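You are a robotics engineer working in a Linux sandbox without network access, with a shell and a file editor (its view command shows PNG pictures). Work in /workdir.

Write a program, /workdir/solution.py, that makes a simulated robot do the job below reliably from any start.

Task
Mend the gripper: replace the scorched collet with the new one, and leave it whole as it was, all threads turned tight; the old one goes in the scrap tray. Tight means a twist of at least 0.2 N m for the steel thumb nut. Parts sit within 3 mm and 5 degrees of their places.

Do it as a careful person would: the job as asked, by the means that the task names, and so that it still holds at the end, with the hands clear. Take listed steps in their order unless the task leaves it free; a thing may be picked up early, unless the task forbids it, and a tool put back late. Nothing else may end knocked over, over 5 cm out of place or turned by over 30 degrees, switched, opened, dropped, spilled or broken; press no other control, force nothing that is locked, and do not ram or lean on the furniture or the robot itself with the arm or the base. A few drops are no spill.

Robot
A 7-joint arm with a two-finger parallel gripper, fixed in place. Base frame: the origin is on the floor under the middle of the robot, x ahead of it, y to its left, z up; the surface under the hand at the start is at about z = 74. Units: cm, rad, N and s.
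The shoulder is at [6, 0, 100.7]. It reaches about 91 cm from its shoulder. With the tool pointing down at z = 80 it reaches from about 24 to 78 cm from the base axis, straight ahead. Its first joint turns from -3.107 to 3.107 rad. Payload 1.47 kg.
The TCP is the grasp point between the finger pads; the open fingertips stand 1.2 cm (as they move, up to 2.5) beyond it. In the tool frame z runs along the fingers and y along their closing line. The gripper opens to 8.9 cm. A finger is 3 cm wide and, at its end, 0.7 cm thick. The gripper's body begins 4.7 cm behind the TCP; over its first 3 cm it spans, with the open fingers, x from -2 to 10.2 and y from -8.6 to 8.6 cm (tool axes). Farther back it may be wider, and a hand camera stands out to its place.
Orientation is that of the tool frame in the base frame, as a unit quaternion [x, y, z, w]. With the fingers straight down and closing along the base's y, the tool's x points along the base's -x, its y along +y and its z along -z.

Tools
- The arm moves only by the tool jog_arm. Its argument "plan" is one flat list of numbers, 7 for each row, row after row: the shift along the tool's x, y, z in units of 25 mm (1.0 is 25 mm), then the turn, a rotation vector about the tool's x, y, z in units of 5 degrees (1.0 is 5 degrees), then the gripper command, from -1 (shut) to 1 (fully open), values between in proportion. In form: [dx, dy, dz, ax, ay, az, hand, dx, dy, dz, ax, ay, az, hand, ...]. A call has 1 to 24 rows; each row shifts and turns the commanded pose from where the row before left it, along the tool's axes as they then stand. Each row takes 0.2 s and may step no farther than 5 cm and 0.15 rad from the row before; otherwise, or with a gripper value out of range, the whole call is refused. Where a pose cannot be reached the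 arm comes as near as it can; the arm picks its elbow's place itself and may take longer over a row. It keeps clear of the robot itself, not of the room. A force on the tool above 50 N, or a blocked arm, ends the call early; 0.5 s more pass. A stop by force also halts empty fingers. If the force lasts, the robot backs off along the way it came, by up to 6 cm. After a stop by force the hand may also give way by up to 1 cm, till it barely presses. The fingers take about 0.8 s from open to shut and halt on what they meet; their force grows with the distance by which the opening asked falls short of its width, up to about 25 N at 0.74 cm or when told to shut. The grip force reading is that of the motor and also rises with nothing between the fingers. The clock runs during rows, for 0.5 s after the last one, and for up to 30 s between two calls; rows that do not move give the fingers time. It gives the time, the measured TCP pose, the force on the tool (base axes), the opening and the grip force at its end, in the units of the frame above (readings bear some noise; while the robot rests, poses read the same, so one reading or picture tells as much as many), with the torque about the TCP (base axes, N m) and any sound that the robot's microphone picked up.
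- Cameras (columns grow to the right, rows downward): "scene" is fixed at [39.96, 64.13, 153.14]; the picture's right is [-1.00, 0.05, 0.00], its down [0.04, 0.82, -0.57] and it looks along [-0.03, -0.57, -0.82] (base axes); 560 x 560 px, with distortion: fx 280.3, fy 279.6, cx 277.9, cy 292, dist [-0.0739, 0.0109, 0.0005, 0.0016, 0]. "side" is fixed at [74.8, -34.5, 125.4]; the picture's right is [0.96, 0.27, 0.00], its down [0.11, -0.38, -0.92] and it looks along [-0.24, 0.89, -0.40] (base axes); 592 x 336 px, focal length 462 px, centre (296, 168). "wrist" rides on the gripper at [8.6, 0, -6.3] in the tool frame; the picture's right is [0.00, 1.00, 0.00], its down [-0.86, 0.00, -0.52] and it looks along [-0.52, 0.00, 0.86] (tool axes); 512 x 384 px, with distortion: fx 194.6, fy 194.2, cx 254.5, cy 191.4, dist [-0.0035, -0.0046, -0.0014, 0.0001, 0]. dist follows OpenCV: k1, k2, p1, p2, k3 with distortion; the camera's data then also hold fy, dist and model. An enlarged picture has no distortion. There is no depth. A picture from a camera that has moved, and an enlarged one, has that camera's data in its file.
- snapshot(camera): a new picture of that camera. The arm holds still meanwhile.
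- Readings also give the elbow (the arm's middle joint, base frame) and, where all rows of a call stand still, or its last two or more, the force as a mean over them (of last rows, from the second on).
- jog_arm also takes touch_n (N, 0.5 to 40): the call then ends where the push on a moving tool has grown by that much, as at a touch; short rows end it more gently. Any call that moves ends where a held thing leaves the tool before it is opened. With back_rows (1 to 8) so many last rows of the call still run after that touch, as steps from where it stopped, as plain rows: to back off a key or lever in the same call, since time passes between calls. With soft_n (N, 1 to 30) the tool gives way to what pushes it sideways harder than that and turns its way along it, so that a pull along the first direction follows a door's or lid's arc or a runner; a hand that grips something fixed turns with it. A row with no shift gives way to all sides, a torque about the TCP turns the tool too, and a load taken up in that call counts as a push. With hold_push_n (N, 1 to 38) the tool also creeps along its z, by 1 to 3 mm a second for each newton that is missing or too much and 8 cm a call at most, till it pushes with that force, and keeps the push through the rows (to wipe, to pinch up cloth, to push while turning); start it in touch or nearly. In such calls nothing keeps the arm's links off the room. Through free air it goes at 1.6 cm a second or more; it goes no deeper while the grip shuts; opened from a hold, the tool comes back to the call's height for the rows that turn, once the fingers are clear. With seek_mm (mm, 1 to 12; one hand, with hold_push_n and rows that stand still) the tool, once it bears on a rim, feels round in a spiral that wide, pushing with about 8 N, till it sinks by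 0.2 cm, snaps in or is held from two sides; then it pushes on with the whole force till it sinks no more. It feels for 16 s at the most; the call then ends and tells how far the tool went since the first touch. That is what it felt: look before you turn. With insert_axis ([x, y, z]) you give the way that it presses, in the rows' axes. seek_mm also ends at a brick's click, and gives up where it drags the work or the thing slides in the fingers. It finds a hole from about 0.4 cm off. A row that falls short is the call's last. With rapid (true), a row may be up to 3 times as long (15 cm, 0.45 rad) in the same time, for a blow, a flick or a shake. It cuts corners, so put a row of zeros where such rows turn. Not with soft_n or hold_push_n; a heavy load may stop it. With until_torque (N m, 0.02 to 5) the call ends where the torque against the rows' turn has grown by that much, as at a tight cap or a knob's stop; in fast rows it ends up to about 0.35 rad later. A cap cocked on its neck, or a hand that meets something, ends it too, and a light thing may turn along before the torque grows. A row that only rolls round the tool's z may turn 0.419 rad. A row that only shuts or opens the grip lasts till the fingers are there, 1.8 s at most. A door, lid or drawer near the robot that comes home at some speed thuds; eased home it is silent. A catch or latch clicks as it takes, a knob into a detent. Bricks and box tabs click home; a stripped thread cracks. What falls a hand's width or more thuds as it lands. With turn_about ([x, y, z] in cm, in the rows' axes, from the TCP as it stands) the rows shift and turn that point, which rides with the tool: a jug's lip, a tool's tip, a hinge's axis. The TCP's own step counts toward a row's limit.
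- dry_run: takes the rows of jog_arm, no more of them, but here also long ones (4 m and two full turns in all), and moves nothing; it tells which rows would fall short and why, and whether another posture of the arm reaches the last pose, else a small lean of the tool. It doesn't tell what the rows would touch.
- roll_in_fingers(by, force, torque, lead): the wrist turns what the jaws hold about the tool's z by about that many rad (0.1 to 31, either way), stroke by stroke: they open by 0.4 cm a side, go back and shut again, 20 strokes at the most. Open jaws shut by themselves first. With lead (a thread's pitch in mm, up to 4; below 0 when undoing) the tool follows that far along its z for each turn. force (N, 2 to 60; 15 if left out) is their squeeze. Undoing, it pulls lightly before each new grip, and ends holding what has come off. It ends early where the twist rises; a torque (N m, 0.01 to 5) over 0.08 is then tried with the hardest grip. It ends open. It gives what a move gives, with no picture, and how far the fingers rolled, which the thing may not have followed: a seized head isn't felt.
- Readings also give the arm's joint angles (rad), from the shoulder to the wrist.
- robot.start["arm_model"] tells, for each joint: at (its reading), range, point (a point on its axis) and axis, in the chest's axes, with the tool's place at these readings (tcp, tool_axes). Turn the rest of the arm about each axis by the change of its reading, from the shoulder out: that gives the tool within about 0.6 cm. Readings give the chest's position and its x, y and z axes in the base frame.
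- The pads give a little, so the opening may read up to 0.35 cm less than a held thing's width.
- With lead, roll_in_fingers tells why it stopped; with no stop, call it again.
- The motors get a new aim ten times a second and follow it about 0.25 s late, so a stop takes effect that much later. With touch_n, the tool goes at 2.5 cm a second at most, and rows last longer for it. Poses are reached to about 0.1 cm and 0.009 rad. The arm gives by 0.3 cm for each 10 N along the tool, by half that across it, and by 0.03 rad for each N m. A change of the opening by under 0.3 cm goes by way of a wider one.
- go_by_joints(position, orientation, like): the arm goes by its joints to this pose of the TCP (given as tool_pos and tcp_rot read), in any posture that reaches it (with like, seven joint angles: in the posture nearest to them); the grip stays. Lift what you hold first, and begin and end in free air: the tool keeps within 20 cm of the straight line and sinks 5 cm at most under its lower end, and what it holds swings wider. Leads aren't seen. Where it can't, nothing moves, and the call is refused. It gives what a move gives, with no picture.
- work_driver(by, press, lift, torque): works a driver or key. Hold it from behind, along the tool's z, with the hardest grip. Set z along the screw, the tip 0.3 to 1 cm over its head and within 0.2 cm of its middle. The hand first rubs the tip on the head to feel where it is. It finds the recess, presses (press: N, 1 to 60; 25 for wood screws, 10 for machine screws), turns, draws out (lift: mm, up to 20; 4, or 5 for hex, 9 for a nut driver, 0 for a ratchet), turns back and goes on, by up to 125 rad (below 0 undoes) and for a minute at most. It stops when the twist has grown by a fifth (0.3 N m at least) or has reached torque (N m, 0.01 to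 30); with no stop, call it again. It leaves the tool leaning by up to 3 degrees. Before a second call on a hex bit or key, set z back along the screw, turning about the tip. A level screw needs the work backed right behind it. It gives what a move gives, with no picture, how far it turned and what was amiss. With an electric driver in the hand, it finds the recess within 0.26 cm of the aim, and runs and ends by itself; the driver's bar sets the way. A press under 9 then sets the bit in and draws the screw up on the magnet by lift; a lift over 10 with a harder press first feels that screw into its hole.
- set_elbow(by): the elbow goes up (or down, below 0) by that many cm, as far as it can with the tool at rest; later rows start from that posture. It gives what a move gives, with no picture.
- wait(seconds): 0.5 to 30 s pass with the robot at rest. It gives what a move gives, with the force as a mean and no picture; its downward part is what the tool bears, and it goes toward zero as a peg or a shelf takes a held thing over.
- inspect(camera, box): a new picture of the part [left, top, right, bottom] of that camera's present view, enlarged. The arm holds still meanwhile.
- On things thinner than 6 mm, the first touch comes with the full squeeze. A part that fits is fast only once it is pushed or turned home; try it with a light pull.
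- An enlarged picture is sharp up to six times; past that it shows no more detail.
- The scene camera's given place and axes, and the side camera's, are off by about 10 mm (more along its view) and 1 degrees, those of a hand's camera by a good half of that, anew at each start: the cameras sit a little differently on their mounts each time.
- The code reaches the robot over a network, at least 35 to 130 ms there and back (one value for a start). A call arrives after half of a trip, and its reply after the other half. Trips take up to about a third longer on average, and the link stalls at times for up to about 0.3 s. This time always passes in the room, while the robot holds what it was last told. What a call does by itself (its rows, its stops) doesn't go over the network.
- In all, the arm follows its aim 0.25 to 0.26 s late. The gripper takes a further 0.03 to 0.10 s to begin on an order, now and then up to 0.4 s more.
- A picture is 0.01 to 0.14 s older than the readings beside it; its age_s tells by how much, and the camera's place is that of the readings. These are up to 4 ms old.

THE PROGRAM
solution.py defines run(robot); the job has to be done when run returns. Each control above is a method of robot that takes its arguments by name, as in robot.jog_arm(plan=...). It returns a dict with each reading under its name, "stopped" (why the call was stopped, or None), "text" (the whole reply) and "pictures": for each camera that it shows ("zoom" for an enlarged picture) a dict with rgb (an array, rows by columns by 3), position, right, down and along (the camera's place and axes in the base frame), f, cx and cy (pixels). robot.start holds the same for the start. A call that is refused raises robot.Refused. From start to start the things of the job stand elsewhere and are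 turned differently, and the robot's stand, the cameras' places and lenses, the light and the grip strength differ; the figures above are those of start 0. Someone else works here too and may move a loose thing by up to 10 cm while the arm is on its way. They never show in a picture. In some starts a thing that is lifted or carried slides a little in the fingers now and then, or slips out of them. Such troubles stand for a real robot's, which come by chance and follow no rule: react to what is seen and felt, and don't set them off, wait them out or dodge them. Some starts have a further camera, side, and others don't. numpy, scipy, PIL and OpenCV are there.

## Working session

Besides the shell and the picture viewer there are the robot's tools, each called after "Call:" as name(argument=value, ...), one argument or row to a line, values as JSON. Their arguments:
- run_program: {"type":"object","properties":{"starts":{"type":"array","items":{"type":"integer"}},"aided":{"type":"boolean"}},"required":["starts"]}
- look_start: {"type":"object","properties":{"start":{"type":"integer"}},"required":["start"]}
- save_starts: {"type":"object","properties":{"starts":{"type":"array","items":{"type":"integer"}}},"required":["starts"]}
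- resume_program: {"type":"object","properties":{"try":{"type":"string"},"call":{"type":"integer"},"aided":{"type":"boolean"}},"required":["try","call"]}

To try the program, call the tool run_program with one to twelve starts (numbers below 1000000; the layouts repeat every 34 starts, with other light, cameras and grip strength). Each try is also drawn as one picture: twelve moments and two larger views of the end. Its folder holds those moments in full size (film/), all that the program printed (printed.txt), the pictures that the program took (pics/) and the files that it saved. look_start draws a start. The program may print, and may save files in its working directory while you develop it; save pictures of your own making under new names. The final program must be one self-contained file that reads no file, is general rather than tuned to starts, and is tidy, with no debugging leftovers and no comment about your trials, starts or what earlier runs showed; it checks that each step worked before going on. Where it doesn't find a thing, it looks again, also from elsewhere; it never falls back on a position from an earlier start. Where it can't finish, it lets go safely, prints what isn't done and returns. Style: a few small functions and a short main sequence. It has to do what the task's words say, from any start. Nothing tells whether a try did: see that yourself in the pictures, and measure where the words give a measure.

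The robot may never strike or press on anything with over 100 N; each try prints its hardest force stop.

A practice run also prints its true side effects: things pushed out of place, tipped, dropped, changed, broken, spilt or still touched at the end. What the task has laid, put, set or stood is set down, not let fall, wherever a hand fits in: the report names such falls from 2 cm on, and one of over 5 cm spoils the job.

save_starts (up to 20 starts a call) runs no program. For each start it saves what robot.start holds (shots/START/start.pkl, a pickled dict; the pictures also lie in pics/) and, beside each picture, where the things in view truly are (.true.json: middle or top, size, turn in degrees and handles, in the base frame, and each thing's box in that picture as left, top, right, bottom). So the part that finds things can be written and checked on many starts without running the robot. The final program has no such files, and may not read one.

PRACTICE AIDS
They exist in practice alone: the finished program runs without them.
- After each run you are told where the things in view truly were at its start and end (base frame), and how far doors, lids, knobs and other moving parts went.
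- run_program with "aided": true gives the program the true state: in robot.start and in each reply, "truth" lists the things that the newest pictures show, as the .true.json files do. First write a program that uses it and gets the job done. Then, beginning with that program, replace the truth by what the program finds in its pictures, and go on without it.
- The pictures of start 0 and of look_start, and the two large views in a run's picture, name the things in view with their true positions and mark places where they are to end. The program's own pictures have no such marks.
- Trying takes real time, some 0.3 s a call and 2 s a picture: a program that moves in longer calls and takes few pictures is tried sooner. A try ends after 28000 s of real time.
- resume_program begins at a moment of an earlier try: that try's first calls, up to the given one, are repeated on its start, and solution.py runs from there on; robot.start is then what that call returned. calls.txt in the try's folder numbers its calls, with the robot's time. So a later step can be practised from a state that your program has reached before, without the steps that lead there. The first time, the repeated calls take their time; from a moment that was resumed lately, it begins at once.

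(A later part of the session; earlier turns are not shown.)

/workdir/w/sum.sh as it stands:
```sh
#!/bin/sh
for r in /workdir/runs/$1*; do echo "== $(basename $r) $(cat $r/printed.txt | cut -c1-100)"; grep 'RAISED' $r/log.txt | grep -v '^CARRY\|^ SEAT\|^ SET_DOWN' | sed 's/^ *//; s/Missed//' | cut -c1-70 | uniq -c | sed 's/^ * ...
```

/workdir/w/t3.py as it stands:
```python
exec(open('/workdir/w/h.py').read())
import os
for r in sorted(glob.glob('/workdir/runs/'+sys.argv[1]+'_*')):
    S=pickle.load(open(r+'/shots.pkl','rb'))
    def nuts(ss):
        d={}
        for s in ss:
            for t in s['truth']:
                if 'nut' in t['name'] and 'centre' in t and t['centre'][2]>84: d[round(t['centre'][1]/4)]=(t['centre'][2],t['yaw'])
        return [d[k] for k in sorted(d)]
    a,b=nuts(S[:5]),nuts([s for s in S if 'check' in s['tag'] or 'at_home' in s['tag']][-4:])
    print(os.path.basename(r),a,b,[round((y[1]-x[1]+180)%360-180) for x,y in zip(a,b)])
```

Call:
run_program(
  starts=[12,15,16,10,22,28,20,21,23,26,0,4],
  aided=true,
)

```text
start 12: the program ran to its end; ended at 1382 s after 701 calls; force stops 0; side effects: none; picture: runs/022_start12/film.png
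truly, at the start (base frame, cm): collet middle [60.5, -9.6, 81.8], turned -90.0 degrees; new collet middle [43.2, -14.1, 76.0], turned 162.0 degrees; collet middle [60.5, -16.8, 81.8], turned -90.0 degrees; collet middle [60.5, -20.4, 81.8], turned -90.0 degrees; silver keeper plate middle [60.5, -15.0, 80.6], turned -90.0 degrees; black stripper plate middle [60.5, -15.0, 83.4], turned -90.0 degrees; white spacer middle [60.5, -6.2, 82.0], turned -90.0 degrees; white spacer middle [60.5, -23.8, 82.0], turned -90.0 degrees; steel thumb nut middle [60.5, -6.2, 84.5], turned -90.0 degrees; steel thumb nut middle [60.5, -23.8, 84.5], turned -90.0 degrees; scorched collet middle [60.5, -13.2, 81.8], turned -90.0 degrees; scrap top [52.4, 12.0, 74.4], turned -52.0 degrees; scrap tray middle [52.4, 12.0, 75.5], turned -52.0 degrees
truly, at the end (base frame, cm): collet middle [60.5, -9.6, 81.8], turned -90.0 degrees; new collet middle [60.4, -13.2, 81.8], turned -86.0 degrees; collet middle [60.5, -16.8, 81.8], turned -90.0 degrees; collet middle [60.5, -20.4, 81.8], turned -90.0 degrees; silver keeper plate middle [60.5, -15.1, 80.6], turned -90.0 degrees; black stripper plate middle [60.6, -14.9, 83.4], turned -90.0 degrees; white spacer middle [60.6, -6.2, 82.0], turned -90.0 degrees; white spacer middle [60.4, -23.8, 82.0], turned -90.0 degrees; steel thumb nut middle [60.5, -6.2, 84.5], turned -93.0 degrees; steel thumb nut middle [60.5, -23.8, 84.5], turned -156.0 degrees; scorched collet middle [52.8, 11.7, 76.4], turned -166.0 degrees; scrap top [52.4, 12.0, 74.4], turned -52.0 degrees; scrap tray middle [52.4, 12.0, 75.5], turned -52.0 degrees

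start 15: the program ran to its end; ended at 1534 s after 739 calls; force stops 0; side effects: none; picture: runs/022_start15/film.png
truly, at the start (base frame, cm): collet middle [53.1, 46.6, 81.8], turned -45.0 degrees; new collet middle [44.1, 33.2, 76.0], turned 82.0 degrees; collet middle [58.2, 41.5, 81.8], turned -45.0 degrees; collet middle [60.7, 39.0, 81.8], turned -45.0 degrees; silver keeper plate middle [56.9, 42.8, 80.6], turned -45.0 degrees; black stripper plate middle [56.9, 42.8, 83.4], turned -45.0 degrees; white spacer middle [50.7, 49.0, 82.0], turned -45.0 degrees; white spacer middle [63.1, 36.6, 82.0], turned -45.0 degrees; steel thumb nut middle [50.7, 49.0, 84.5], turned -45.0 degrees; steel thumb nut middle [63.1, 36.6, 84.5], turned -45.0 degrees; scorched collet middle [55.6, 44.1, 81.8], turned -45.0 degrees; scrap top [43.9, 60.9, 74.4], turned -51.0 degrees
truly, at the end (base frame, cm): collet middle [53.2, 46.6, 81.8], turned -43.0 degrees; new collet middle [55.7, 44.1, 81.8], turned -99.0 degrees; collet middle [58.2, 41.5, 81.8], turned -45.0 degrees; collet middle [60.7, 39.0, 81.8], turned -45.0 degrees; silver keeper plate middle [56.9, 42.8, 80.6], turned -45.0 degrees; black stripper plate middle [56.9, 42.9, 83.4], turned -45.0 degrees; white spacer middle [50.8, 49.0, 82.0], turned -45.0 degrees; white spacer middle [63.1, 36.6, 82.0], turned -2.0 degrees; steel thumb nut middle [50.7, 49.0, 84.5], turned -46.0 degrees; steel thumb nut middle [63.1, 36.6, 84.5], turned -122.0 degrees; scorched collet middle [44.3, 61.2, 76.4], turned 58.0 degrees; scrap top [44.0, 60.9, 74.4], turned -51.0 degrees; scrap tray middle [44.0, 60.9, 75.5], turned -51.0 degrees

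start 16: the program ran to its end; ended at 1364 s after 708 calls; force stops 0; side effects: none; picture: runs/022_start16/film.png
truly, at the start (base frame, cm): collet middle [60.5, -14.6, 81.8], turned -90.0 degrees; new collet middle [73.5, -39.1, 76.0], turned 134.0 degrees; collet middle [60.5, -21.8, 81.8], turned -90.0 degrees; collet middle [60.5, -25.4, 81.8], turned -90.0 degrees; silver keeper plate middle [60.5, -20.0, 80.6], turned -90.0 degrees; black stripper plate middle [60.5, -20.0, 83.4], turned -90.0 degrees; white spacer middle [60.5, -11.2, 82.0], turned -90.0 degrees; steel thumb nut middle [60.5, -11.2, 84.5], turned -90.0 degrees; steel thumb nut middle [60.5, -28.8, 84.5], turned -90.0 degrees; scorched collet middle [60.5, -18.2, 81.8], turned -90.0 degrees; scrap top [60.2, 4.7, 74.4], turned -97.0 degrees; scrap tray middle [60.2, 4.7, 75.5], turned -97.0 degrees
truly, at the end (base frame, cm): collet middle [60.5, -14.6, 81.8], turned -90.0 degrees; new collet middle [60.6, -18.2, 81.8], turned 75.0 degrees; collet middle [60.5, -21.8, 81.8], turned -90.0 degrees; collet middle [60.5, -25.4, 81.8], turned -90.0 degrees; silver keeper plate middle [60.6, -20.0, 80.6], turned -90.0 degrees; black stripper plate middle [60.5, -20.0, 83.4], turned -90.0 degrees; white spacer middle [60.6, -11.2, 82.0], turned -80.0 degrees; steel thumb nut middle [60.5, -11.2, 84.5], turned -104.0 degrees; steel thumb nut middle [60.5, -28.8, 84.5], turned -179.0 degrees; scorched collet middle [60.2, 4.8, 76.4], turned 5.0 degrees; scrap top [60.2, 4.7, 74.4], turned -97.0 degrees; scrap tray middle [60.2, 4.7, 75.5], turned -97.0 degrees

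start 10: the program ran to its end; ended at 1410 s after 744 calls; force stops 0; side effects: none; picture: runs/022_start10/film.png
truly, at the start (base frame, cm): collet middle [56.6, 43.1, 81.8], turned -45.0 degrees; new collet middle [61.2, 55.7, 76.0], turned -105.0 degrees; collet middle [61.7, 38.0, 81.8], turned -45.0 degrees; collet middle [64.3, 35.4, 81.8], turned -45.0 degrees; silver keeper plate middle [60.5, 39.2, 80.6], turned -45.0 degrees; black stripper plate middle [60.5, 39.2, 83.4], turned -45.0 degrees; white spacer middle [66.7, 33.0, 82.0], turned -45.0 degrees; steel thumb nut middle [54.2, 45.5, 84.5], turned -45.0 degrees; steel thumb nut middle [66.7, 33.0, 84.5], turned -45.0 degrees; scorched collet middle [59.2, 40.5, 81.8], turned -45.0 degrees; scrap top [46.6, 59.5, 74.4], turned -10.0 degrees
truly, at the end (base frame, cm): collet middle [56.6, 43.1, 81.8], turned -45.0 degrees; new collet middle [59.1, 40.5, 81.8], turned -15.0 degrees; collet middle [61.7, 38.0, 81.8], turned -45.0 degrees; collet middle [64.3, 35.4, 81.8], turned -45.0 degrees; silver keeper plate middle [60.5, 39.3, 80.6], turned -45.0 degrees; black stripper plate middle [60.4, 39.3, 83.4], turned -45.0 degrees; white spacer middle [66.7, 33.0, 82.0], turned -44.0 degrees; steel thumb nut middle [54.2, 45.5, 84.5], turned -48.0 degrees; steel thumb nut middle [66.7, 33.0, 84.5], turned -126.0 degrees; scorched collet middle [47.0, 59.7, 76.4], turned -124.0 degrees; scrap top [46.6, 59.5, 74.4], turned -10.0 degrees; scrap tray middle [46.6, 59.5, 75.5], turned -10.0 degrees

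start 22: the program ran to its end; ended at 1439 s after 717 calls; force stops 0; side effects: none; picture: runs/022_start22/film.png
truly, at the start (base frame, cm): collet middle [60.2, 39.5, 81.8], turned -45.0 degrees; new collet middle [55.7, 29.8, 76.0], turned 82.0 degrees; collet middle [65.3, 34.4, 81.8], turned -45.0 degrees; collet middle [67.8, 31.9, 81.8], turned -45.0 degrees; silver keeper plate middle [64.0, 35.7, 80.6], turned -45.0 degrees; black stripper plate middle [64.0, 35.7, 83.4], turned -45.0 degrees; white spacer middle [57.8, 41.9, 82.0], turned -45.0 degrees; white spacer middle [70.2, 29.5, 82.0], turned -45.0 degrees; steel thumb nut middle [57.8, 41.9, 84.5], turned -45.0 degrees; steel thumb nut middle [70.2, 29.5, 84.5], turned -45.0 degrees; scorched collet middle [62.7, 37.0, 81.8], turned -45.0 degrees; scrap top [42.8, 54.5, 74.4], turned -46.0 degrees; scrap tray middle [42.8, 54.5, 75.5], turned -46.0 degrees
truly, at the end (base frame, cm): collet middle [60.2, 39.5, 81.8], turned -45.0 degrees; new collet middle [62.7, 37.0, 81.8], turned 137.0 degrees; collet middle [65.3, 34.4, 81.8], turned -45.0 degrees; collet middle [67.8, 31.9, 81.8], turned -45.0 degrees; silver keeper plate middle [64.1, 35.7, 80.6], turned -45.0 degrees; black stripper plate middle [64.1, 35.7, 83.4], turned -45.0 degrees; white spacer middle [57.8, 42.0, 82.0], turned -46.0 degrees; white spacer middle [70.2, 29.5, 82.0], turned -45.0 degrees; steel thumb nut middle [57.8, 41.9, 84.5], turned -10.0 degrees; steel thumb nut middle [70.2, 29.5, 84.5], turned -114.0 degrees; scorched collet middle [42.7, 54.5, 76.4], turned 56.0 degrees; scrap top [42.8, 54.5, 74.4], turned -46.0 degrees; scrap tray middle [42.8, 54.5, 75.5], turned -46.0 degrees

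start 28: the program ran to its end; ended at 1390 s after 730 calls; force stops 0; side effects: none; picture: runs/022_start28/film.png
truly, at the start (base frame, cm): collet middle [60.2, 39.5, 81.8], turned -45.0 degrees; new collet middle [56.0, 32.1, 76.0], turned 13.0 degrees; collet middle [65.3, 34.4, 81.8], turned -45.0 degrees; collet middle [67.8, 31.9, 81.8], turned -45.0 degrees; silver keeper plate middle [64.0, 35.7, 80.6], turned -45.0 degrees; black stripper plate middle [64.0, 35.7, 83.4], turned -45.0 degrees; white spacer middle [57.8, 41.9, 82.0], turned -45.0 degrees; white spacer middle [70.2, 29.5, 82.0], turned -45.0 degrees; steel thumb nut middle [57.8, 41.9, 84.5], turned -45.0 degrees; steel thumb nut middle [70.2, 29.5, 84.5], turned -45.0 degrees; scorched collet middle [62.7, 37.0, 81.8], turned -45.0 degrees; scrap top [41.0, 52.2, 74.4], turned -51.0 degrees
truly, at the end (base frame, cm): collet middle [60.2, 39.5, 81.8], turned -45.0 degrees; new collet middle [62.8, 37.0, 81.8], turned -60.0 degrees; collet middle [65.3, 34.4, 81.8], turned -45.0 degrees; collet middle [67.8, 31.9, 81.8], turned -45.0 degrees; silver keeper plate middle [64.0, 35.8, 80.6], turned -45.0 degrees; black stripper plate middle [64.0, 35.8, 83.4], turned -45.0 degrees; white spacer middle [57.8, 41.9, 82.0], turned -45.0 degrees; white spacer middle [70.2, 29.6, 82.0], turned -45.0 degrees; steel thumb nut middle [57.8, 41.9, 84.5], turned -55.0 degrees; steel thumb nut middle [70.2, 29.5, 84.5], turned 111.0 degrees; scorched collet middle [40.9, 52.2, 76.4], turned 56.0 degrees; scrap top [41.0, 52.2, 74.4], turned -51.0 degrees; scrap tray middle [41.0, 52.2, 75.5], turned -51.0 degrees

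start 20: the program ran to its end; ended at 1317 s after 709 calls; force stops 0; side effects: none; picture: runs/022_start20/film.png
truly, at the start (base frame, cm): collet middle [60.5, -9.6, 81.8], turned -90.0 degrees; new collet middle [71.6, -12.2, 76.0], turned 85.0 degrees; collet middle [60.5, -16.8, 81.8], turned -90.0 degrees; collet middle [60.5, -20.4, 81.8], turned -90.0 degrees; silver keeper plate middle [60.5, -15.0, 80.6], turned -90.0 degrees; black stripper plate middle [60.5, -15.0, 83.4], turned -90.0 degrees; white spacer middle [60.5, -6.2, 82.0], turned -90.0 degrees; steel thumb nut middle [60.5, -6.2, 84.5], turned -90.0 degrees; steel thumb nut middle [60.5, -23.8, 84.5], turned -90.0 degrees; scorched collet middle [60.5, -13.2, 81.8], turned -90.0 degrees; scrap top [55.2, 9.3, 74.4], turned -83.0 degrees; scrap tray middle [55.2, 9.3, 75.5], turned -83.0 degrees
truly, at the end (base frame, cm): collet middle [60.5, -9.6, 81.8], turned -90.0 degrees; new collet middle [60.5, -13.2, 81.8], turned 28.0 degrees; collet middle [60.5, -16.8, 81.8], turned -90.0 degrees; collet middle [60.5, -20.4, 81.8], turned -90.0 degrees; silver keeper plate middle [60.6, -15.0, 80.6], turned -90.0 degrees; black stripper plate middle [60.6, -15.0, 83.4], turned -90.0 degrees; white spacer middle [60.5, -6.1, 82.0], turned -91.0 degrees; steel thumb nut middle [60.5, -6.2, 84.5], turned -96.0 degrees; steel thumb nut middle [60.5, -23.8, 84.5], turned -158.0 degrees; scorched collet middle [55.1, 9.4, 76.4], turned 23.0 degrees; scrap top [55.2, 9.3, 74.4], turned -83.0 degrees; scrap tray middle [55.2, 9.3, 75.5], turned -83.0 degrees

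start 21: the program ran to its end; ended at 1331 s after 706 calls; force stops 0; side effects: none; picture: runs/022_start21/film.png
truly, at the start (base frame, cm): collet middle [24.6, 60.5, 81.8], turned 0.0 degrees; new collet middle [37.0, 45.0, 76.0], turned 176.0 degrees; collet middle [31.8, 60.5, 81.8], turned 0.0 degrees; collet middle [35.4, 60.5, 81.8], turned 0.0 degrees; silver keeper plate middle [30.0, 60.5, 80.6], turned 0.0 degrees; black stripper plate middle [30.0, 60.5, 83.4], turned 0.0 degrees; white spacer middle [38.8, 60.5, 82.0], turned 0.0 degrees; steel thumb nut middle [21.2, 60.5, 84.5], turned 0.0 degrees; steel thumb nut middle [38.8, 60.5, 84.5], turned 0.0 degrees; scorched collet middle [28.2, 60.5, 81.8], turned 0.0 degrees; scrap top [7.9, 69.6, 74.4], turned -20.0 degrees
truly, at the end (base frame, cm): collet middle [24.6, 60.5, 81.8], turned 0.0 degrees; new collet middle [28.2, 60.5, 81.8], turned -60.0 degrees; collet middle [31.8, 60.5, 81.8], turned 0.0 degrees; collet middle [35.4, 60.5, 81.8], turned 0.0 degrees; silver keeper plate middle [30.1, 60.5, 80.6], turned 0.0 degrees; black stripper plate middle [30.1, 60.5, 83.4], turned 0.0 degrees; white spacer middle [21.2, 60.5, 82.0], turned 0.0 degrees; white spacer middle [38.8, 60.6, 82.0], turned 0.0 degrees; steel thumb nut middle [21.2, 60.5, 84.5], turned -8.0 degrees; steel thumb nut middle [38.8, 60.5, 84.5], turned -66.0 degrees; scorched collet middle [7.6, 68.6, 76.4], turned -91.0 degrees; scrap top [7.9, 69.6, 74.4], turned -20.0 degrees; scrap tray middle [7.9, 69.6, 75.5], turned -20.0 degrees

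start 23: the program ran to its end; ended at 1327 s after 655 calls; force stops 0; side effects: none; picture: runs/022_start23/film.png
truly, at the start (base frame, cm): collet middle [60.5, -14.6, 81.8], turned -90.0 degrees; new collet middle [44.1, -24.2, 76.0], turned 23.0 degrees; collet middle [60.5, -21.8, 81.8], turned -90.0 degrees; collet middle [60.5, -25.4, 81.8], turned -90.0 degrees; silver keeper plate middle [60.5, -20.0, 80.6], turned -90.0 degrees; black stripper plate middle [60.5, -20.0, 83.4], turned -90.0 degrees; white spacer middle [60.5, -11.2, 82.0], turned -90.0 degrees; steel thumb nut middle [60.5, -11.2, 84.5], turned -90.0 degrees; steel thumb nut middle [60.5, -28.8, 84.5], turned -90.0 degrees; scorched collet middle [60.5, -18.2, 81.8], turned -90.0 degrees; scrap top [60.3, 3.7, 74.4], turned -83.0 degrees; scrap tray middle [60.3, 3.7, 75.5], turned -83.0 degrees
truly, at the end (base frame, cm): collet middle [60.5, -14.6, 81.8], turned -90.0 degrees; new collet middle [60.6, -18.2, 81.8], turned -34.0 degrees; collet middle [60.5, -21.8, 81.8], turned -90.0 degrees; collet middle [60.5, -25.4, 81.8], turned -90.0 degrees; silver keeper plate middle [60.6, -20.0, 80.6], turned -90.0 degrees; black stripper plate middle [60.6, -20.0, 83.4], turned -90.0 degrees; white spacer middle [60.5, -11.2, 82.0], turned -90.0 degrees; steel thumb nut middle [60.5, -11.2, 84.5], turned -93.0 degrees; steel thumb nut middle [60.5, -28.8, 84.5], turned -166.0 degrees; scorched collet middle [60.2, 3.6, 76.4], turned 4.0 degrees; scrap top [60.3, 3.7, 74.4], turned -83.0 degrees; scrap tray middle [60.3, 3.7, 75.5], turned -83.0 degrees

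start 26: the program ran to its end; ended at 1301 s after 677 calls; force stops 0; side effects: none; picture: runs/022_start26/film.png
truly, at the start (base frame, cm): collet middle [53.1, 46.6, 81.8], turned -45.0 degrees; new collet middle [80.8, 37.4, 76.0], turned 28.0 degrees; collet middle [58.2, 41.5, 81.8], turned -45.0 degrees; collet middle [60.7, 39.0, 81.8], turned -45.0 degrees; silver keeper plate middle [56.9, 42.8, 80.6], turned -45.0 degrees; black stripper plate middle [56.9, 42.8, 83.4], turned -45.0 degrees; white spacer middle [50.7, 49.0, 82.0], turned -45.0 degrees; steel thumb nut middle [50.7, 49.0, 84.5], turned -45.0 degrees; steel thumb nut middle [63.1, 36.6, 84.5], turned -45.0 degrees; scorched collet middle [55.6, 44.1, 81.8], turned -45.0 degrees; scrap top [43.0, 61.6, 74.4], turned -71.0 degrees
truly, at the end (base frame, cm): collet middle [53.1, 46.6, 81.8], turned -45.0 degrees; new collet middle [55.7, 44.0, 81.8], turned -43.0 degrees; collet middle [58.2, 41.5, 81.8], turned -45.0 degrees; collet middle [60.8, 39.0, 81.8], turned -45.0 degrees; silver keeper plate middle [57.0, 42.7, 80.6], turned -45.0 degrees; black stripper plate middle [57.0, 42.8, 83.4], turned -45.0 degrees; white spacer middle [50.7, 49.0, 82.0], turned -44.0 degrees; steel thumb nut middle [50.7, 49.0, 84.5], turned -45.0 degrees; steel thumb nut middle [63.1, 36.6, 84.5], turned -123.0 degrees; scorched collet middle [43.3, 61.8, 76.4], turned 58.0 degrees; scrap top [43.1, 61.6, 74.4], turned -71.0 degrees; scrap tray middle [43.1, 61.6, 75.5], turned -71.0 degrees

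start 0: the program ran to its end; ended at 1350 s after 696 calls; force stops 0; side effects: none; picture: runs/022_start0/film.png
truly, at the start (base frame, cm): collet middle [60.2, 32.5, 81.8], turned -45.0 degrees; new collet middle [75.6, 43.0, 76.0], turned -157.0 degrees; collet middle [65.3, 27.4, 81.8], turned -45.0 degrees; collet middle [67.8, 24.8, 81.8], turned -45.0 degrees; silver keeper plate middle [64.0, 28.6, 80.6], turned -45.0 degrees; black stripper plate middle [64.0, 28.6, 83.4], turned -45.0 degrees; white spacer middle [70.2, 22.4, 82.0], turned -45.0 degrees; steel thumb nut middle [57.8, 34.9, 84.5], turned -45.0 degrees; steel thumb nut middle [70.2, 22.4, 84.5], turned -45.0 degrees; scorched collet middle [62.7, 29.9, 81.8], turned -45.0 degrees; scrap top [42.1, 46.1, 74.4], turned -74.0 degrees; scrap tray middle [42.1, 46.1, 75.5], turned -74.0 degrees
truly, at the end (base frame, cm): collet middle [60.1, 32.4, 81.8], turned -45.0 degrees; new collet middle [62.8, 29.9, 81.8], turned 102.0 degrees; collet middle [65.3, 27.3, 81.8], turned -45.0 degrees; collet middle [67.8, 24.8, 81.8], turned -45.0 degrees; silver keeper plate middle [64.1, 28.6, 80.6], turned -45.0 degrees; black stripper plate middle [64.0, 28.6, 83.4], turned -45.0 degrees; white spacer middle [57.8, 34.8, 82.0], turned -45.0 degrees; white spacer middle [70.3, 22.4, 82.0], turned -54.0 degrees; steel thumb nut middle [57.8, 34.9, 84.5], turned -51.0 degrees; steel thumb nut middle [70.2, 22.4, 84.5], turned -112.0 degrees; scorched collet middle [42.2, 46.0, 76.4], turned 52.0 degrees; scrap top [42.1, 46.1, 74.4], turned -74.0 degrees; scrap tray middle [42.1, 46.1, 75.5], turned -74.0 degrees

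start 4: the program ran to its end; ended at 1282 s after 673 calls; force stops 0; side effects: none; picture: runs/022_start4/film.png
truly, at the start (base frame, cm): collet middle [56.6, 36.0, 81.8], turned -45.0 degrees; new collet middle [63.6, 14.9, 76.0], turned 13.0 degrees; collet middle [61.7, 30.9, 81.8], turned -45.0 degrees; collet middle [64.3, 28.4, 81.8], turned -45.0 degrees; silver keeper plate middle [60.5, 32.2, 80.6], turned -45.0 degrees; black stripper plate middle [60.5, 32.2, 83.4], turned -45.0 degrees; white spacer middle [54.2, 38.4, 82.0], turned -45.0 degrees; white spacer middle [66.7, 26.0, 82.0], turned -45.0 degrees; steel thumb nut middle [54.2, 38.4, 84.5], turned -45.0 degrees; steel thumb nut middle [66.7, 26.0, 84.5], turned -45.0 degrees; scorched collet middle [59.2, 33.4, 81.8], turned -45.0 degrees; scrap top [38.6, 46.0, 74.4], turned -72.0 degrees; scrap tray middle [38.6, 46.0, 75.5], turned -72.0 degrees
truly, at the end (base frame, cm): collet middle [56.6, 36.0, 81.8], turned -45.0 degrees; new collet middle [59.2, 33.5, 81.8], turned -46.0 degrees; collet middle [61.7, 30.9, 81.8], turned -45.0 degrees; collet middle [64.3, 28.3, 81.8], turned -45.0 degrees; silver keeper plate middle [60.5, 32.2, 80.6], turned -45.0 degrees; black stripper plate middle [60.5, 32.2, 83.4], turned -45.0 degrees; white spacer middle [54.2, 38.4, 82.0], turned -45.0 degrees; white spacer middle [66.7, 25.9, 82.0], turned -45.0 degrees; steel thumb nut middle [54.2, 38.4, 84.5], turned -49.0 degrees; steel thumb nut middle [66.7, 25.9, 84.5], turned -108.0 degrees; scorched collet middle [38.6, 45.9, 76.4], turned 55.0 degrees; scrap top [38.6, 46.0, 74.4], turned -72.0 degrees; scrap tray middle [38.6, 46.0, 75.5], turned -72.0 degrees
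```

```bash
cd /workdir; w/sum.sh 022; python3 w/t3.py 022
```

```text
== 022_start0 
1 TAKE RAISED ('the spacer is no longer there'); seats 7 gauges 7 maxq3 q3 1.986 reach 16
2.40 2.40 2.39 2.39 0.32 1.59 1.00 0.33 1.59 0.06 1.59 0.34 1.59 0.07 1.59 0.34 1.59 0.09 1.59 
== 022_start10 
1 HAUL RAISED ('the fingers are empty'); seats 8 gauges 7 maxq3 q3 1.112 reach 16
2.40 2.40 2.39 2.39 0.35 1.59 0.78 0.45 1.60 0.27 1.59 0.50 1.59 0.40 1.60 2.40 0.01 1.60 
== 022_start12 
 seats 7 gauges 7 maxq3 q3 1.401 reach 14
2.40 2.40 2.39 2.40 0.32 1.59 0.83 0.37 1.59 0.34 1.59 0.36 1.59 0.05 1.60 0.39 1.59 0.10 1.59 
== 022_start15 
1 TAKE RAISED ('the new collet is no longer there');1 FEEL RAISED ('the fingers are empty');1 TAKE RAISED ('the fingers are empty');4 TAKE RAISED ('something is in the way at the new collet'); seats 7 gauges 7 maxq3 q3 1.025 reach 21
2.40 2.40 2.40 2.40 0.00 1.60 0.37 1.59 -0.00 1.60 0.01 1.59 0.04 1.59 0.01 1.60 
== 022_start16 
1 TAKE RAISED ('the spacer is no longer there'); seats 7 gauges 8 maxq3 q3 2.086 reach 16
2.40 2.40 2.40 2.39 0.27 1.60 0.76 0.50 1.59 0.26 1.59 0.00 1.60 0.40 1.59 1.07 0.02 1.60 
== 022_start20 
1 TAKE RAISED ('something is in the way at the keeper plate'); seats 7 gauges 7 maxq3 q3 1.269 reach 15
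2.40 2.40 2.40 2.39 0.34 1.59 0.78 0.04 1.59 0.27 1.58 0.43 1.59 0.05 1.59 0.46 1.59 0.13 1.59 
== 022_start21 
 seats 7 gauges 7 maxq3 q3 2.934 reach 14
2.41 2.40 2.40 2.40 0.30 1.59 1.11 0.31 1.59 0.11 1.59 0.31 1.59 0.46 1.60 0.39 1.59 0.04 1.60 
== 022_start22 
2 HAUL RAISED ('the fingers are empty'); seats 8 gauges 7 maxq3 q3 0.902 reach 16
2.40 2.40 2.39 2.39 0.21 1.58 0.96 0.22 1.59 0.07 1.60 0.23 1.59 0.14 1.59 0.24 1.59 0.21 1.59 
== 022_start23 
1 FEEL RAISED ('the fingers are empty');1 TAKE RAISED ('the fingers are empty'); seats 7 gauges 7 maxq3 q3 2.641 reach 15
2.40 2.39 2.37 2.39 0.24 1.59 0.22 1.59 0.25 1.58 0.19 1.59 0.26 1.58 0.21 1.58 
== 022_start26 
 seats 7 gauges 8 maxq3 q3 1.037 reach 15
2.40 2.40 2.40 2.39 0.02 1.59 0.42 1.58 0.00 1.60 0.05 1.60 0.00 1.59 0.00 1.60 
== 022_start28 
1 HAUL RAISED ('the fingers are empty'); seats 8 gauges 8 maxq3 q3 1.005 reach 16
2.40 2.40 2.40 2.40 0.26 1.59 0.66 0.03 1.60 0.22 1.59 0.04 1.60 0.46 1.60 0.01 1.60 0.02 1.59 
== 022_start4 
 seats 7 gauges 7 maxq3 q3 2.114 reach 14
2.40 2.40 2.39 2.39 0.33 1.59 1.01 0.40 1.59 0.07 1.59 0.42 1.59 0.08 1.59 0.42 1.59 0.11 1.60 
022_start0 [(84.5, -45.0), (84.5, -45.0)] [(84.5, -112.0), (84.5, -51.0)] [-67, -6]
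022_start10 [(84.5, -45.0), (84.5, -45.0)] [(84.5, -126.0), (84.5, -48.0)] [-81, -3]
022_start12 [(84.5, -90.0), (84.5, -90.0)] [(84.5, -156.0), (84.5, -93.0)] [-66, -3]
022_start15 [(84.5, -45.0), (84.5, -45.0)] [(84.5, -122.0), (84.5, -46.0)] [-77, -1]
022_start16 [(84.5, -90.0), (84.5, -90.0)] [(84.5, -179.0), (84.5, -104.0)] [-89, -14]
022_start20 [(84.5, -90.0), (84.5, -90.0)] [(84.5, -158.0), (84.5, -96.0)] [-68, -6]
022_start21 [(84.5, 0.0)] [(84.5, -66.0)] [-66]
022_start22 [(84.5, -45.0), (84.5, -45.0)] [(84.5, -114.0), (84.5, -10.0)] [-69, 35]
022_start23 [(84.5, -90.0), (84.5, -90.0)] [(84.5, -166.0), (84.5, -93.0)] [-76, -3]
022_start26 [(84.5, -45.0), (84.5, -45.0)] [(84.5, -123.0), (84.5, -45.0)] [-78, 0]
022_start28 [(84.5, -45.0), (84.5, -45.0)] [(84.5, 111.0), (84.5, -55.0)] [156, -10]
022_start4 [(84.5, -45.0), (84.5, -45.0)] [(84.5, -108.0), (84.5, -49.0)] [-63, -4]
```

View /workdir/runs/022_start26/film.png

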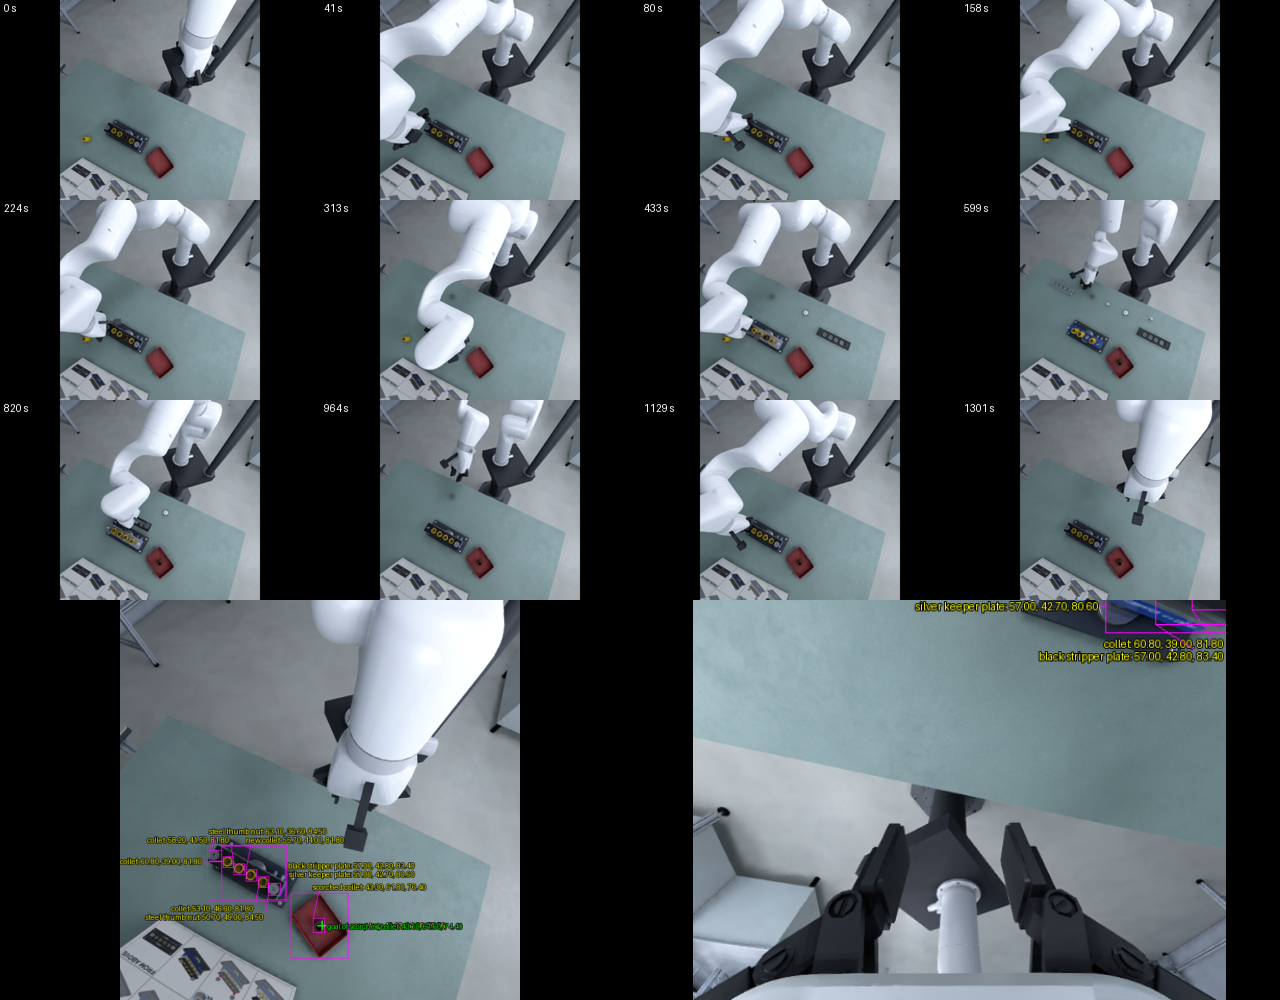

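```bash
cd /workdir; awk '/^CARRY .* new collet seat/{p=1} /^PUT_TOG/{p=0} p' runs/022_start15/log.txt | grep -v '^   cand\|^     fit' | sed "s/aim \[[^]]*\] //; s/Tz [-0-9.]* //; s/q3.*ez [0-9.]*//; s/'out of reach, approached as far as the arm can'/OOR/" | cut -c1-220 | head -130
```

```text
CARRY 572.0 new collet seat
     . 572.9 [44.23 60.97 90.05][57.9 -8.4  0.1] F [0.1, 0.7, 0.0] w 4.03 0.0  {OOR: 'row 1'}
 FIND 572.9 new collet
     . 576.2 [37.95 27.73 91.  ][ 40.9 -30.9  -0.1] F [0.0, 0.6, 0.5] w 4.03 0.1  
   shot 20 [175, 99, 320, 208]
  recognise new collet [44.15 33.23 77.99][-45.1   0.    0. ] -> [44.14 33.23 77.99][-45.1   0.    0. ] ERR [ 0.04  0.03 -0.01] yaw 82.0 tilt 0 (0.0s)
 TAKE 576.2 new collet
  roomiest  new collet -> [44.14 33.23 77.78][41.1  0.  -0. ] polar [ 0.72 50.58 77.78  0.    0.   -0.  ] reach 21.9 (0.1s)
     . 577.5 [37.95 27.74 91.01][ 40.9 -30.9  -0.1] F [-0.4, 0.9, -0.7] w 4.03 0.1  
     . 579.3 [44.06 33.31 90.  ][40.9  0.1 -0.2] F [0.0, -0.1, -0.6] w 4.03 0.1  
     . 583.3 [44.16 33.22 82.33][40.9 -0.  -0.3] F [0.0, 0.4, -0.3] w 4.03 0.0  
   settle [44.14 33.23 82.38][41.1  0.  -0. ] 0.08 -> off [ 0.02 -0.01 -0.05] (0.0s)
     . 587.3 [44.16 33.22 77.69][40.9 -0.  -0.3] F [-0.2, 0.1, 0.3] w 4.03 0.1  
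   feel 77.77552563332989 0.3 -> True z 77.69 (0.0s)
   shot 21 [160, 219, 317, 337]
  recognise new collet [44.14 33.23 77.99][-45.1   0.    0. ] 0.5 0.4 -> None truth [([51.0, 34.2, 76.0], 76.0, 0)] (0.0s)
 TAKE RAISED Missed('the new collet is no longer there')
RECOVER 587.3 new collet
     . 588.5 [44.16 33.23 77.7 ][40.9 -0.  -0.3] F [0.1, -0.3, 0.3] w 4.03 0.1  
     . 593.9 [44.07 33.2  89.4 ][40.9 -0.  -0.3] F [-0.3, -0.1, -0.3] w 4.03 0.0  
     . 594.8 [44.08 33.31 89.88][40.9 -0.  -0.3] F [-0.2, -0.2, 0.0] w 4.03 0.0  
   feel 90.0 0.5 -> True z 89.88 (0.0s)
     . 595.7 [44.09 33.3  89.87][40.9 -0.  -0.3] F [0.5, 0.7, -0.6] w 4.03 0.0  {OOR: 'row 1'}
 FIND 595.7 new collet
     . 597.9 [37.89 27.83 91.03][ 41.  -30.8   0.1] F [0.8, 0.7, 0.8] w 4.03 0.1  
   shot 22 [176, 99, 322, 208]
  recognise new collet [44.14 33.23 77.99][-45.1   0.    0. ] -> None truth [([51.0, 34.2, 76.0], 76.0, 0)] (0.0s)
  recognise new collet LYING [44.14 33.23 75.44][-45.1   0.    0. ] -> None truth [([51.0, 34.2, 76.0], 76.0, 0)] (0.7s)
     . 600.1 [37.89 27.83 91.03][ 41.  -30.8   0.1] F [-0.3, -0.5, 0.4] w 4.03 0.1  
   shot 23 [50, 4, 449, 303]
  sightings new collet [44.14 33.23 77.99][-45.1   0.    0. ] 14  -> ['[51.07 34.21 77.99][-45.1   0.    0. ]', '[51.56 34.57 75.44][-160.6    0.     0. ]'] (28.5s)
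     . 630.4 [44.68 29.32 90.96][ 37.5 -30.7   0.1] F [-0.7, -0.6, 0.8] w 4.03 0.1  
   shot 24 [176, 101, 322, 210]
  recognise new collet [51.07 34.21 77.99][-45.1   0.    0. ] -> [51.01 34.2  77.99][-45.1   0.    0. ] ERR [ 0.01 -0.   -0.01] yaw 76.0 tilt 0 (0.0s)
 TAKE 630.4 new collet
  roomiest  new collet -> [51.01 34.2  77.77][-88.8   0.   -0. ] polar [ 0.65 56.53 77.77 -2.2   0.   -0.  ] reach 15.9 (0.2s)
     . 631.7 [44.66 29.32 90.96][ 37.4 -30.8   0.1] F [-0.4, 0.6, -0.9] w 4.03 0.0  
     . 636.3 [51.08 34.18 90.06][-88.8  -0.1   0.1] F [0.6, 0.4, 0.4] w 4.03 0.0  
     . 640.2 [50.98 34.15 82.38][-88.7  -0.1   0.1] F [-0.4, -0.1, -0.5] w 4.03 0.0  
   settle [51.01 34.2  82.37][-88.8   0.   -0. ] 0.08 -> off [-0.03 -0.05  0.01] (0.0s)
     . 644.2 [50.95 34.2  77.7 ][-88.7  -0.1   0.1] F [0.6, -0.2, -0.3] w 4.03 0.1  
   feel 77.77495301755877 0.3 -> True z 77.70 (0.0s)
   shot 25 [159, 219, 316, 336]
  recognise new collet [51.01 34.2  77.99][-45.1   0.    0. ] 0.5 0.4 -> [50.97 34.19 77.99][-45.1   0.    0. ] ERR [-0.03 -0.01 -0.01] yaw 76.0 tilt 0 (0.0s)
     . 645.8 [50.95 34.2  77.7 ][-88.7  -0.1   0.1] F [0.7, 0.5, -1.1] w 2.5 27.9  
     . 649.0 [51.   34.2  82.27][-88.7   0.1   0.1] F [0.3, 0.2, -0.3] w 0.0 12.0  
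   FEEL RAISED Missed('the fingers are empty')
 TAKE RAISED Missed('the fingers are empty')
RECOVER 649.0 new collet
     . 650.4 [51.   34.2  82.26][-88.7   0.1   0.1] F [0.4, 0.7, -0.7] w 3.98 0.1  
     . 654.4 [51.03 34.14 89.93][-88.7   0.1   0.1] F [0.4, 0.3, 0.5] w 3.98 0.1  
   feel 90.0 0.5 -> True z 89.93 (0.0s)
     . 655.2 [51.03 34.13 89.91][-88.7  -0.1   0.1] F [0.0, -0.2, -0.2] w 3.98 0.1  {OOR: 'row 1'}
 FIND 655.2 new collet
     . 660.2 [44.66 29.41 91.01][ 37.1 -31.1   0.4] F [0.1, -0.1, -0.4] w 3.98 0.0  
   shot 26 [177, 103, 322, 212]
  recognise new collet [51.   34.19 77.99][-45.1   0.    0. ] -> None truth [([49.8, 37.6, 75.5], 11.0, 96)] (0.0s)
  recognise new collet LYING [51.   34.19 75.44][-45.1   0.    0. ] -> None truth [([49.8, 37.6, 75.5], 11.0, 96)] (0.7s)
     . 662.6 [44.66 29.41 91.01][ 37.2 -31.1   0.3] F [-0.1, 0.1, 0.2] w 3.98 0.1  
   shot 27 [50, 8, 449, 307]
  sightings new collet [51.   34.19 77.99][-45.1   0.    0. ] 14  -> ['[54.06 50.94 78.99][-45.1   0.    0. ]', '[49.8  37.66 75.44][111.5   0.    0. ]', '[60.63 44.36 78.99][-45.1   0.    0. ]', '[63.95 41.03 78.99][-45
     . 689.9 [48.53 45.25 90.92][ 46.2 -31.    0.4] F [-0.4, 0.2, 0.3] w 3.98 0.1  
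   shot 28 [173, 98, 326, 212]
  recognise new collet [54.06 50.94 78.99][-45.1   0.    0. ] -> None truth [([49.8, 37.6, 75.5], 11.0, 96)] (0.0s)
  recognise new collet LYING [54.06 50.94 76.44][-45.1   0.    0. ] -> None truth [([49.8, 37.6, 75.5], 11.0, 96)] (0.7s)
     . 692.8 [43.61 32.3  91.07][ 40.5 -30.9   0.2] F [0.1, 0.6, 0.1] w 3.98 0.1  
   shot 29 [176, 100, 321, 209]
  recognise new collet [49.8  37.66 77.99][111.5   0.    0. ] -> None truth [([49.8, 37.6, 75.5], 11.0, 96)] (0.0s)
  recognise new collet LYING [49.8  37.66 75.44][111.5   0.    0. ] -> [49.75 37.75 75.45][110.7   0.    0. ] ERR [-0.05  0.15 -0.05] yaw 11.0 tilt 96 (0.7s)
 TAKE 692.8 new collet LYING
  roomiest  new collet LYING -> [49.14 39.36 77.03][110.7  25.8  -0. ] polar [ 0.74 58.4  77.03  1.19  0.45 -0.  ] reach 9.2 (0.0s)
     . 694.7 [43.62 32.31 91.07][ 40.5 -30.9   0.2] F [-0.6, -0.2, -0.6] w 4.8 0.0  
     . 698.3 [49.15 39.42 90.  ][110.6  25.8   0.1] F [-0.6, -0.3, -0.9] w 4.8 0.0  
     . 703.1 [49.06 39.37 80.4 ][110.6  25.8   0.1] F [-0.4, -0.3, 0.1] w 4.8 0.0  
   settle [49.14 39.36 80.48][110.7  25.8  -0. ] 0.08 -> off [-0.08  0.01 -0.08] (0.0s)
     . 706.3 [49.21 39.56 77.71][110.4  25.7  -0.4] F [-0.3, 0.0, 1.3] w 4.8 0.1  {'stopped': "stopped in row 13: touch; the commanded pose now lies on the row's line, as far along as the tool got", 'stopped in row 13': 
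     . 707.5 [49.26 39.59 77.69][110.3  25.7  -0.7] F [-0.5, -0.5, 0.7] w 4.8 0.0  {'stopped': "stopped in row 3: touch; the commanded pose now lies on the row's line, as far along as the tool got", 'stopped in row 3': "
   feel 77.03492963028079 0.3 -> False z 77.69 (0.0s)
 TAKE RAISED Missed('something is in the way at the new collet')
RECOVER 707.5 new collet LYING
     . 708.5 [49.16 39.52 77.72][110.5  25.7  -0. ] F [0.1, -0.1, 1.3] w 4.8 0.1  
     . 713.9 [49.36 39.68 89.34][110.6  25.8  -0.1] F [0.1, 0.1, -0.8] w 4.8 0.1  
     . 714.9 [49.38 39.67 89.86][110.6  25.8  -0.1] F [0.4, -0.7, -0.3] w 4.8 0.1  
   feel 90.0 0.5 -> True z 89.86 (0.0s)
     . 715.8 [49.38 39.66 89.84][110.6  25.8  -0.1] F [0.4, -0.2, -0.5] w 4.8 0.1  {OOR: 'row 1'}
 FIND 715.8 new collet LYING
     . 719.7 [43.63 32.55 91.01][ 41.  -31.1  -0.1] F [0.7, 0.0, -1.0] w 4.8 0.0  
   shot 30 [177, 106, 322, 214]
  recognise new collet [49.75 37.75 77.99][110.7   0.    0. ] -> None truth [([49.8, 37.6, 75.5], 11.0, 96)] (0.0s)
  recognise new collet LYING [49.75 37.75 75.44][110.7   0.    0. ] -> [49.75 37.7  75.44][110.8   0.    0. ] ERR [-0.05  0.1  -0.06] yaw 11.0 tilt 96 (0.7s)
 TAKE 719.7 new collet LYING
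  roomiest  new collet LYING -> [49.13 39.32 77.03][110.8  25.8  -0. ] polar [ 0.74 58.37 77.03  1.2   0.45 -0.  ] reach 9.2 (0.0s)
     . 721.6 [43.64 32.55 91.01][ 41.  -31.1  -0.1] F [0.3, 0.3, -0.8] w 4.8 0.0  
     . 725.2 [49.19 39.27 90.04][110.8  25.7   0.1] F [-0.2, 0.0, -0.1] w 4.8 0.0  
     . 730.0 [49.1  39.41 80.49][110.6  25.6   0. ] F [-0.4, -0.7, 0.1] w 4.8 0.0  
     . 731.0 [49.08 39.28 80.5 ][110.6  25.6   0. ] F [0.2, -0.1, 0.0] w 4.8 0.0  
   settle [49.13 39.32 80.48][110.8  25.8  -0. ] 0.08 -> off [-0.05 -0.04  0.02] (0.0s)
     . 734.1 [49.15 39.42 77.69][110.4  25.5  -0.6] F [-1.4, -1.0, 1.7] w 4.74 0.0  {'stopped': "stopped in row 13: touch; the commanded pose now lies on the row's line, as far along as the tool got", 'stopped in row 13'
     . 735.4 [49.32 39.51 77.67][110.   25.5  -1.2] F [-1.3, -0.1, 2.1] w 4.83 0.0  {'stopped': "stopped in row 4: touch; the commanded pose now lies on the row's line, as far along as the tool got", 'stopped in row 4': 
   feel 77.03474742128918 0.3 -> False z 77.67 (0.0s)
 TAKE RAISED Missed('something is in the way at the new collet')
RECOVER 735.4 new collet LYING
     . 736.4 [49.31 39.52 77.68][110.1  25.5  -1.1] F [-0.9, 0.2, 1.8] w 4.83 0.1  
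     . 741.8 [49.36 39.47 89.27][110.1  25.5  -1.1] F [0.1, 0.4, -0.5] w 4.83 0.1  
     . 742.8 [49.37 39.57 89.79][110.1  25.5  -1.1] F [0.2, 0.7, 0.2] w 4.83 0.0  
   feel 90.0 0.5 -> True z 89.79 (0.0s)
     . 743.7 [49.39 39.55 89.77][110.1  25.5  -1.1] F [0.5, 0.7, -0.2] w 4.83 0.0  {OOR: 'row 1'}
 FIND 743.7 new collet LYING
     . 747.7 [43.59 32.48 91.06][ 40.6 -30.7   0.1] F [0.0, 0.0, -0.4] w 4.83 0.0  
   shot 31 [177, 105, 322, 213]
  recognise new collet [49.75 37.7  77.99][110.8   0.    0. ] -> None truth [([49.8, 37.6, 75.5], 11.0, 96)] (0.0s)
  recognise new collet LYING [49.75 37.7  75.44][110.8   0.    0. ] -> [49.76 37.69 75.45][110.8   0.    0. ] ERR [-0.04  0.09 -0.05] yaw 11.0 tilt 96 (0.7s)
 TAKE 747.7 new collet LYING
  roomiest  new collet LYING -> [49.15 39.31 77.04][110.8  25.8  -0. ] polar [ 0.74 58.37 77.04  1.2   0.45 -0.  ] reach 9.2 (0.0s)
     . 749.5 [43.59 32.48 91.06][ 40.6 -30.7   0.1] F [0.5, -0.3, 0.4] w 4.83 0.0  
     . 753.1 [49.23 39.35 89.99][110.9  26.1   0.1] F [0.0, -0.7, -0.1] w 4.83 0.0  
     . 757.9 [49.14 39.38 80.39][110.7  26.1   0.1] F [-0.5, 0.4, -0.2] w 4.83 0.1  
   settle [49.15 39.31 80.49][110.8  25.8  -0. ] 0.08 -> off [-0.01  0.07 -0.1 ] (0.0s)
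     . 761.0 [49.17 39.4  77.69][110.5  26.   -0.5] F [-1.5, -0.1, 1.1] w 4.76 0.1  {'stopped': "stopped in row 13: touch; the commanded pose now lies on the row's line, as far along as the tool got", 'stopped in row 13'
     . 762.4 [49.33 39.45 77.62][110.1  26.   -1. ] F [-1.2, -0.5, 0.9] w 4.81 0.0  {'stopped': "stopped in row 4: touch; the commanded pose now lies on the row's line, as far along as the tool got", 'stopped in row 4': 
   feel 77.03550219339252 0.3 -> False z 77.62 (0.0s)
 TAKE RAISED Missed('something is in the way at the new collet')
RECOVER 762.4 new collet LYING
     . 763.4 [49.33 39.45 77.62][110.1  26.   -0.9] F [-1.4, -1.0, 1.4] w 4.81 0.1  
     . 768.8 [49.46 39.45 89.65][110.1  25.9  -0.9] F [0.3, 0.0, 0.3] w 4.81 0.0  
     . 769.8 [49.42 39.43 90.12][110.1  26.   -0.9] F [-0.2, -0.5, -0.3] w 4.81 0.0  
   feel 90.0 0.5 -> True z 90.12 (0.0s)
     . 770.7 [49.42 39.42 90.11][110.1  26.   -0.9] F [0.5, 0.5, -0.5] w 4.81 0.1  {OOR: 'row 1'}
 FIND 770.7 new collet LYING
     . 774.7 [43.75 32.5  91.06][ 41.  -31.   -0.1] F [0.1, -0.1, 0.0] w 4.81 0.1  
```

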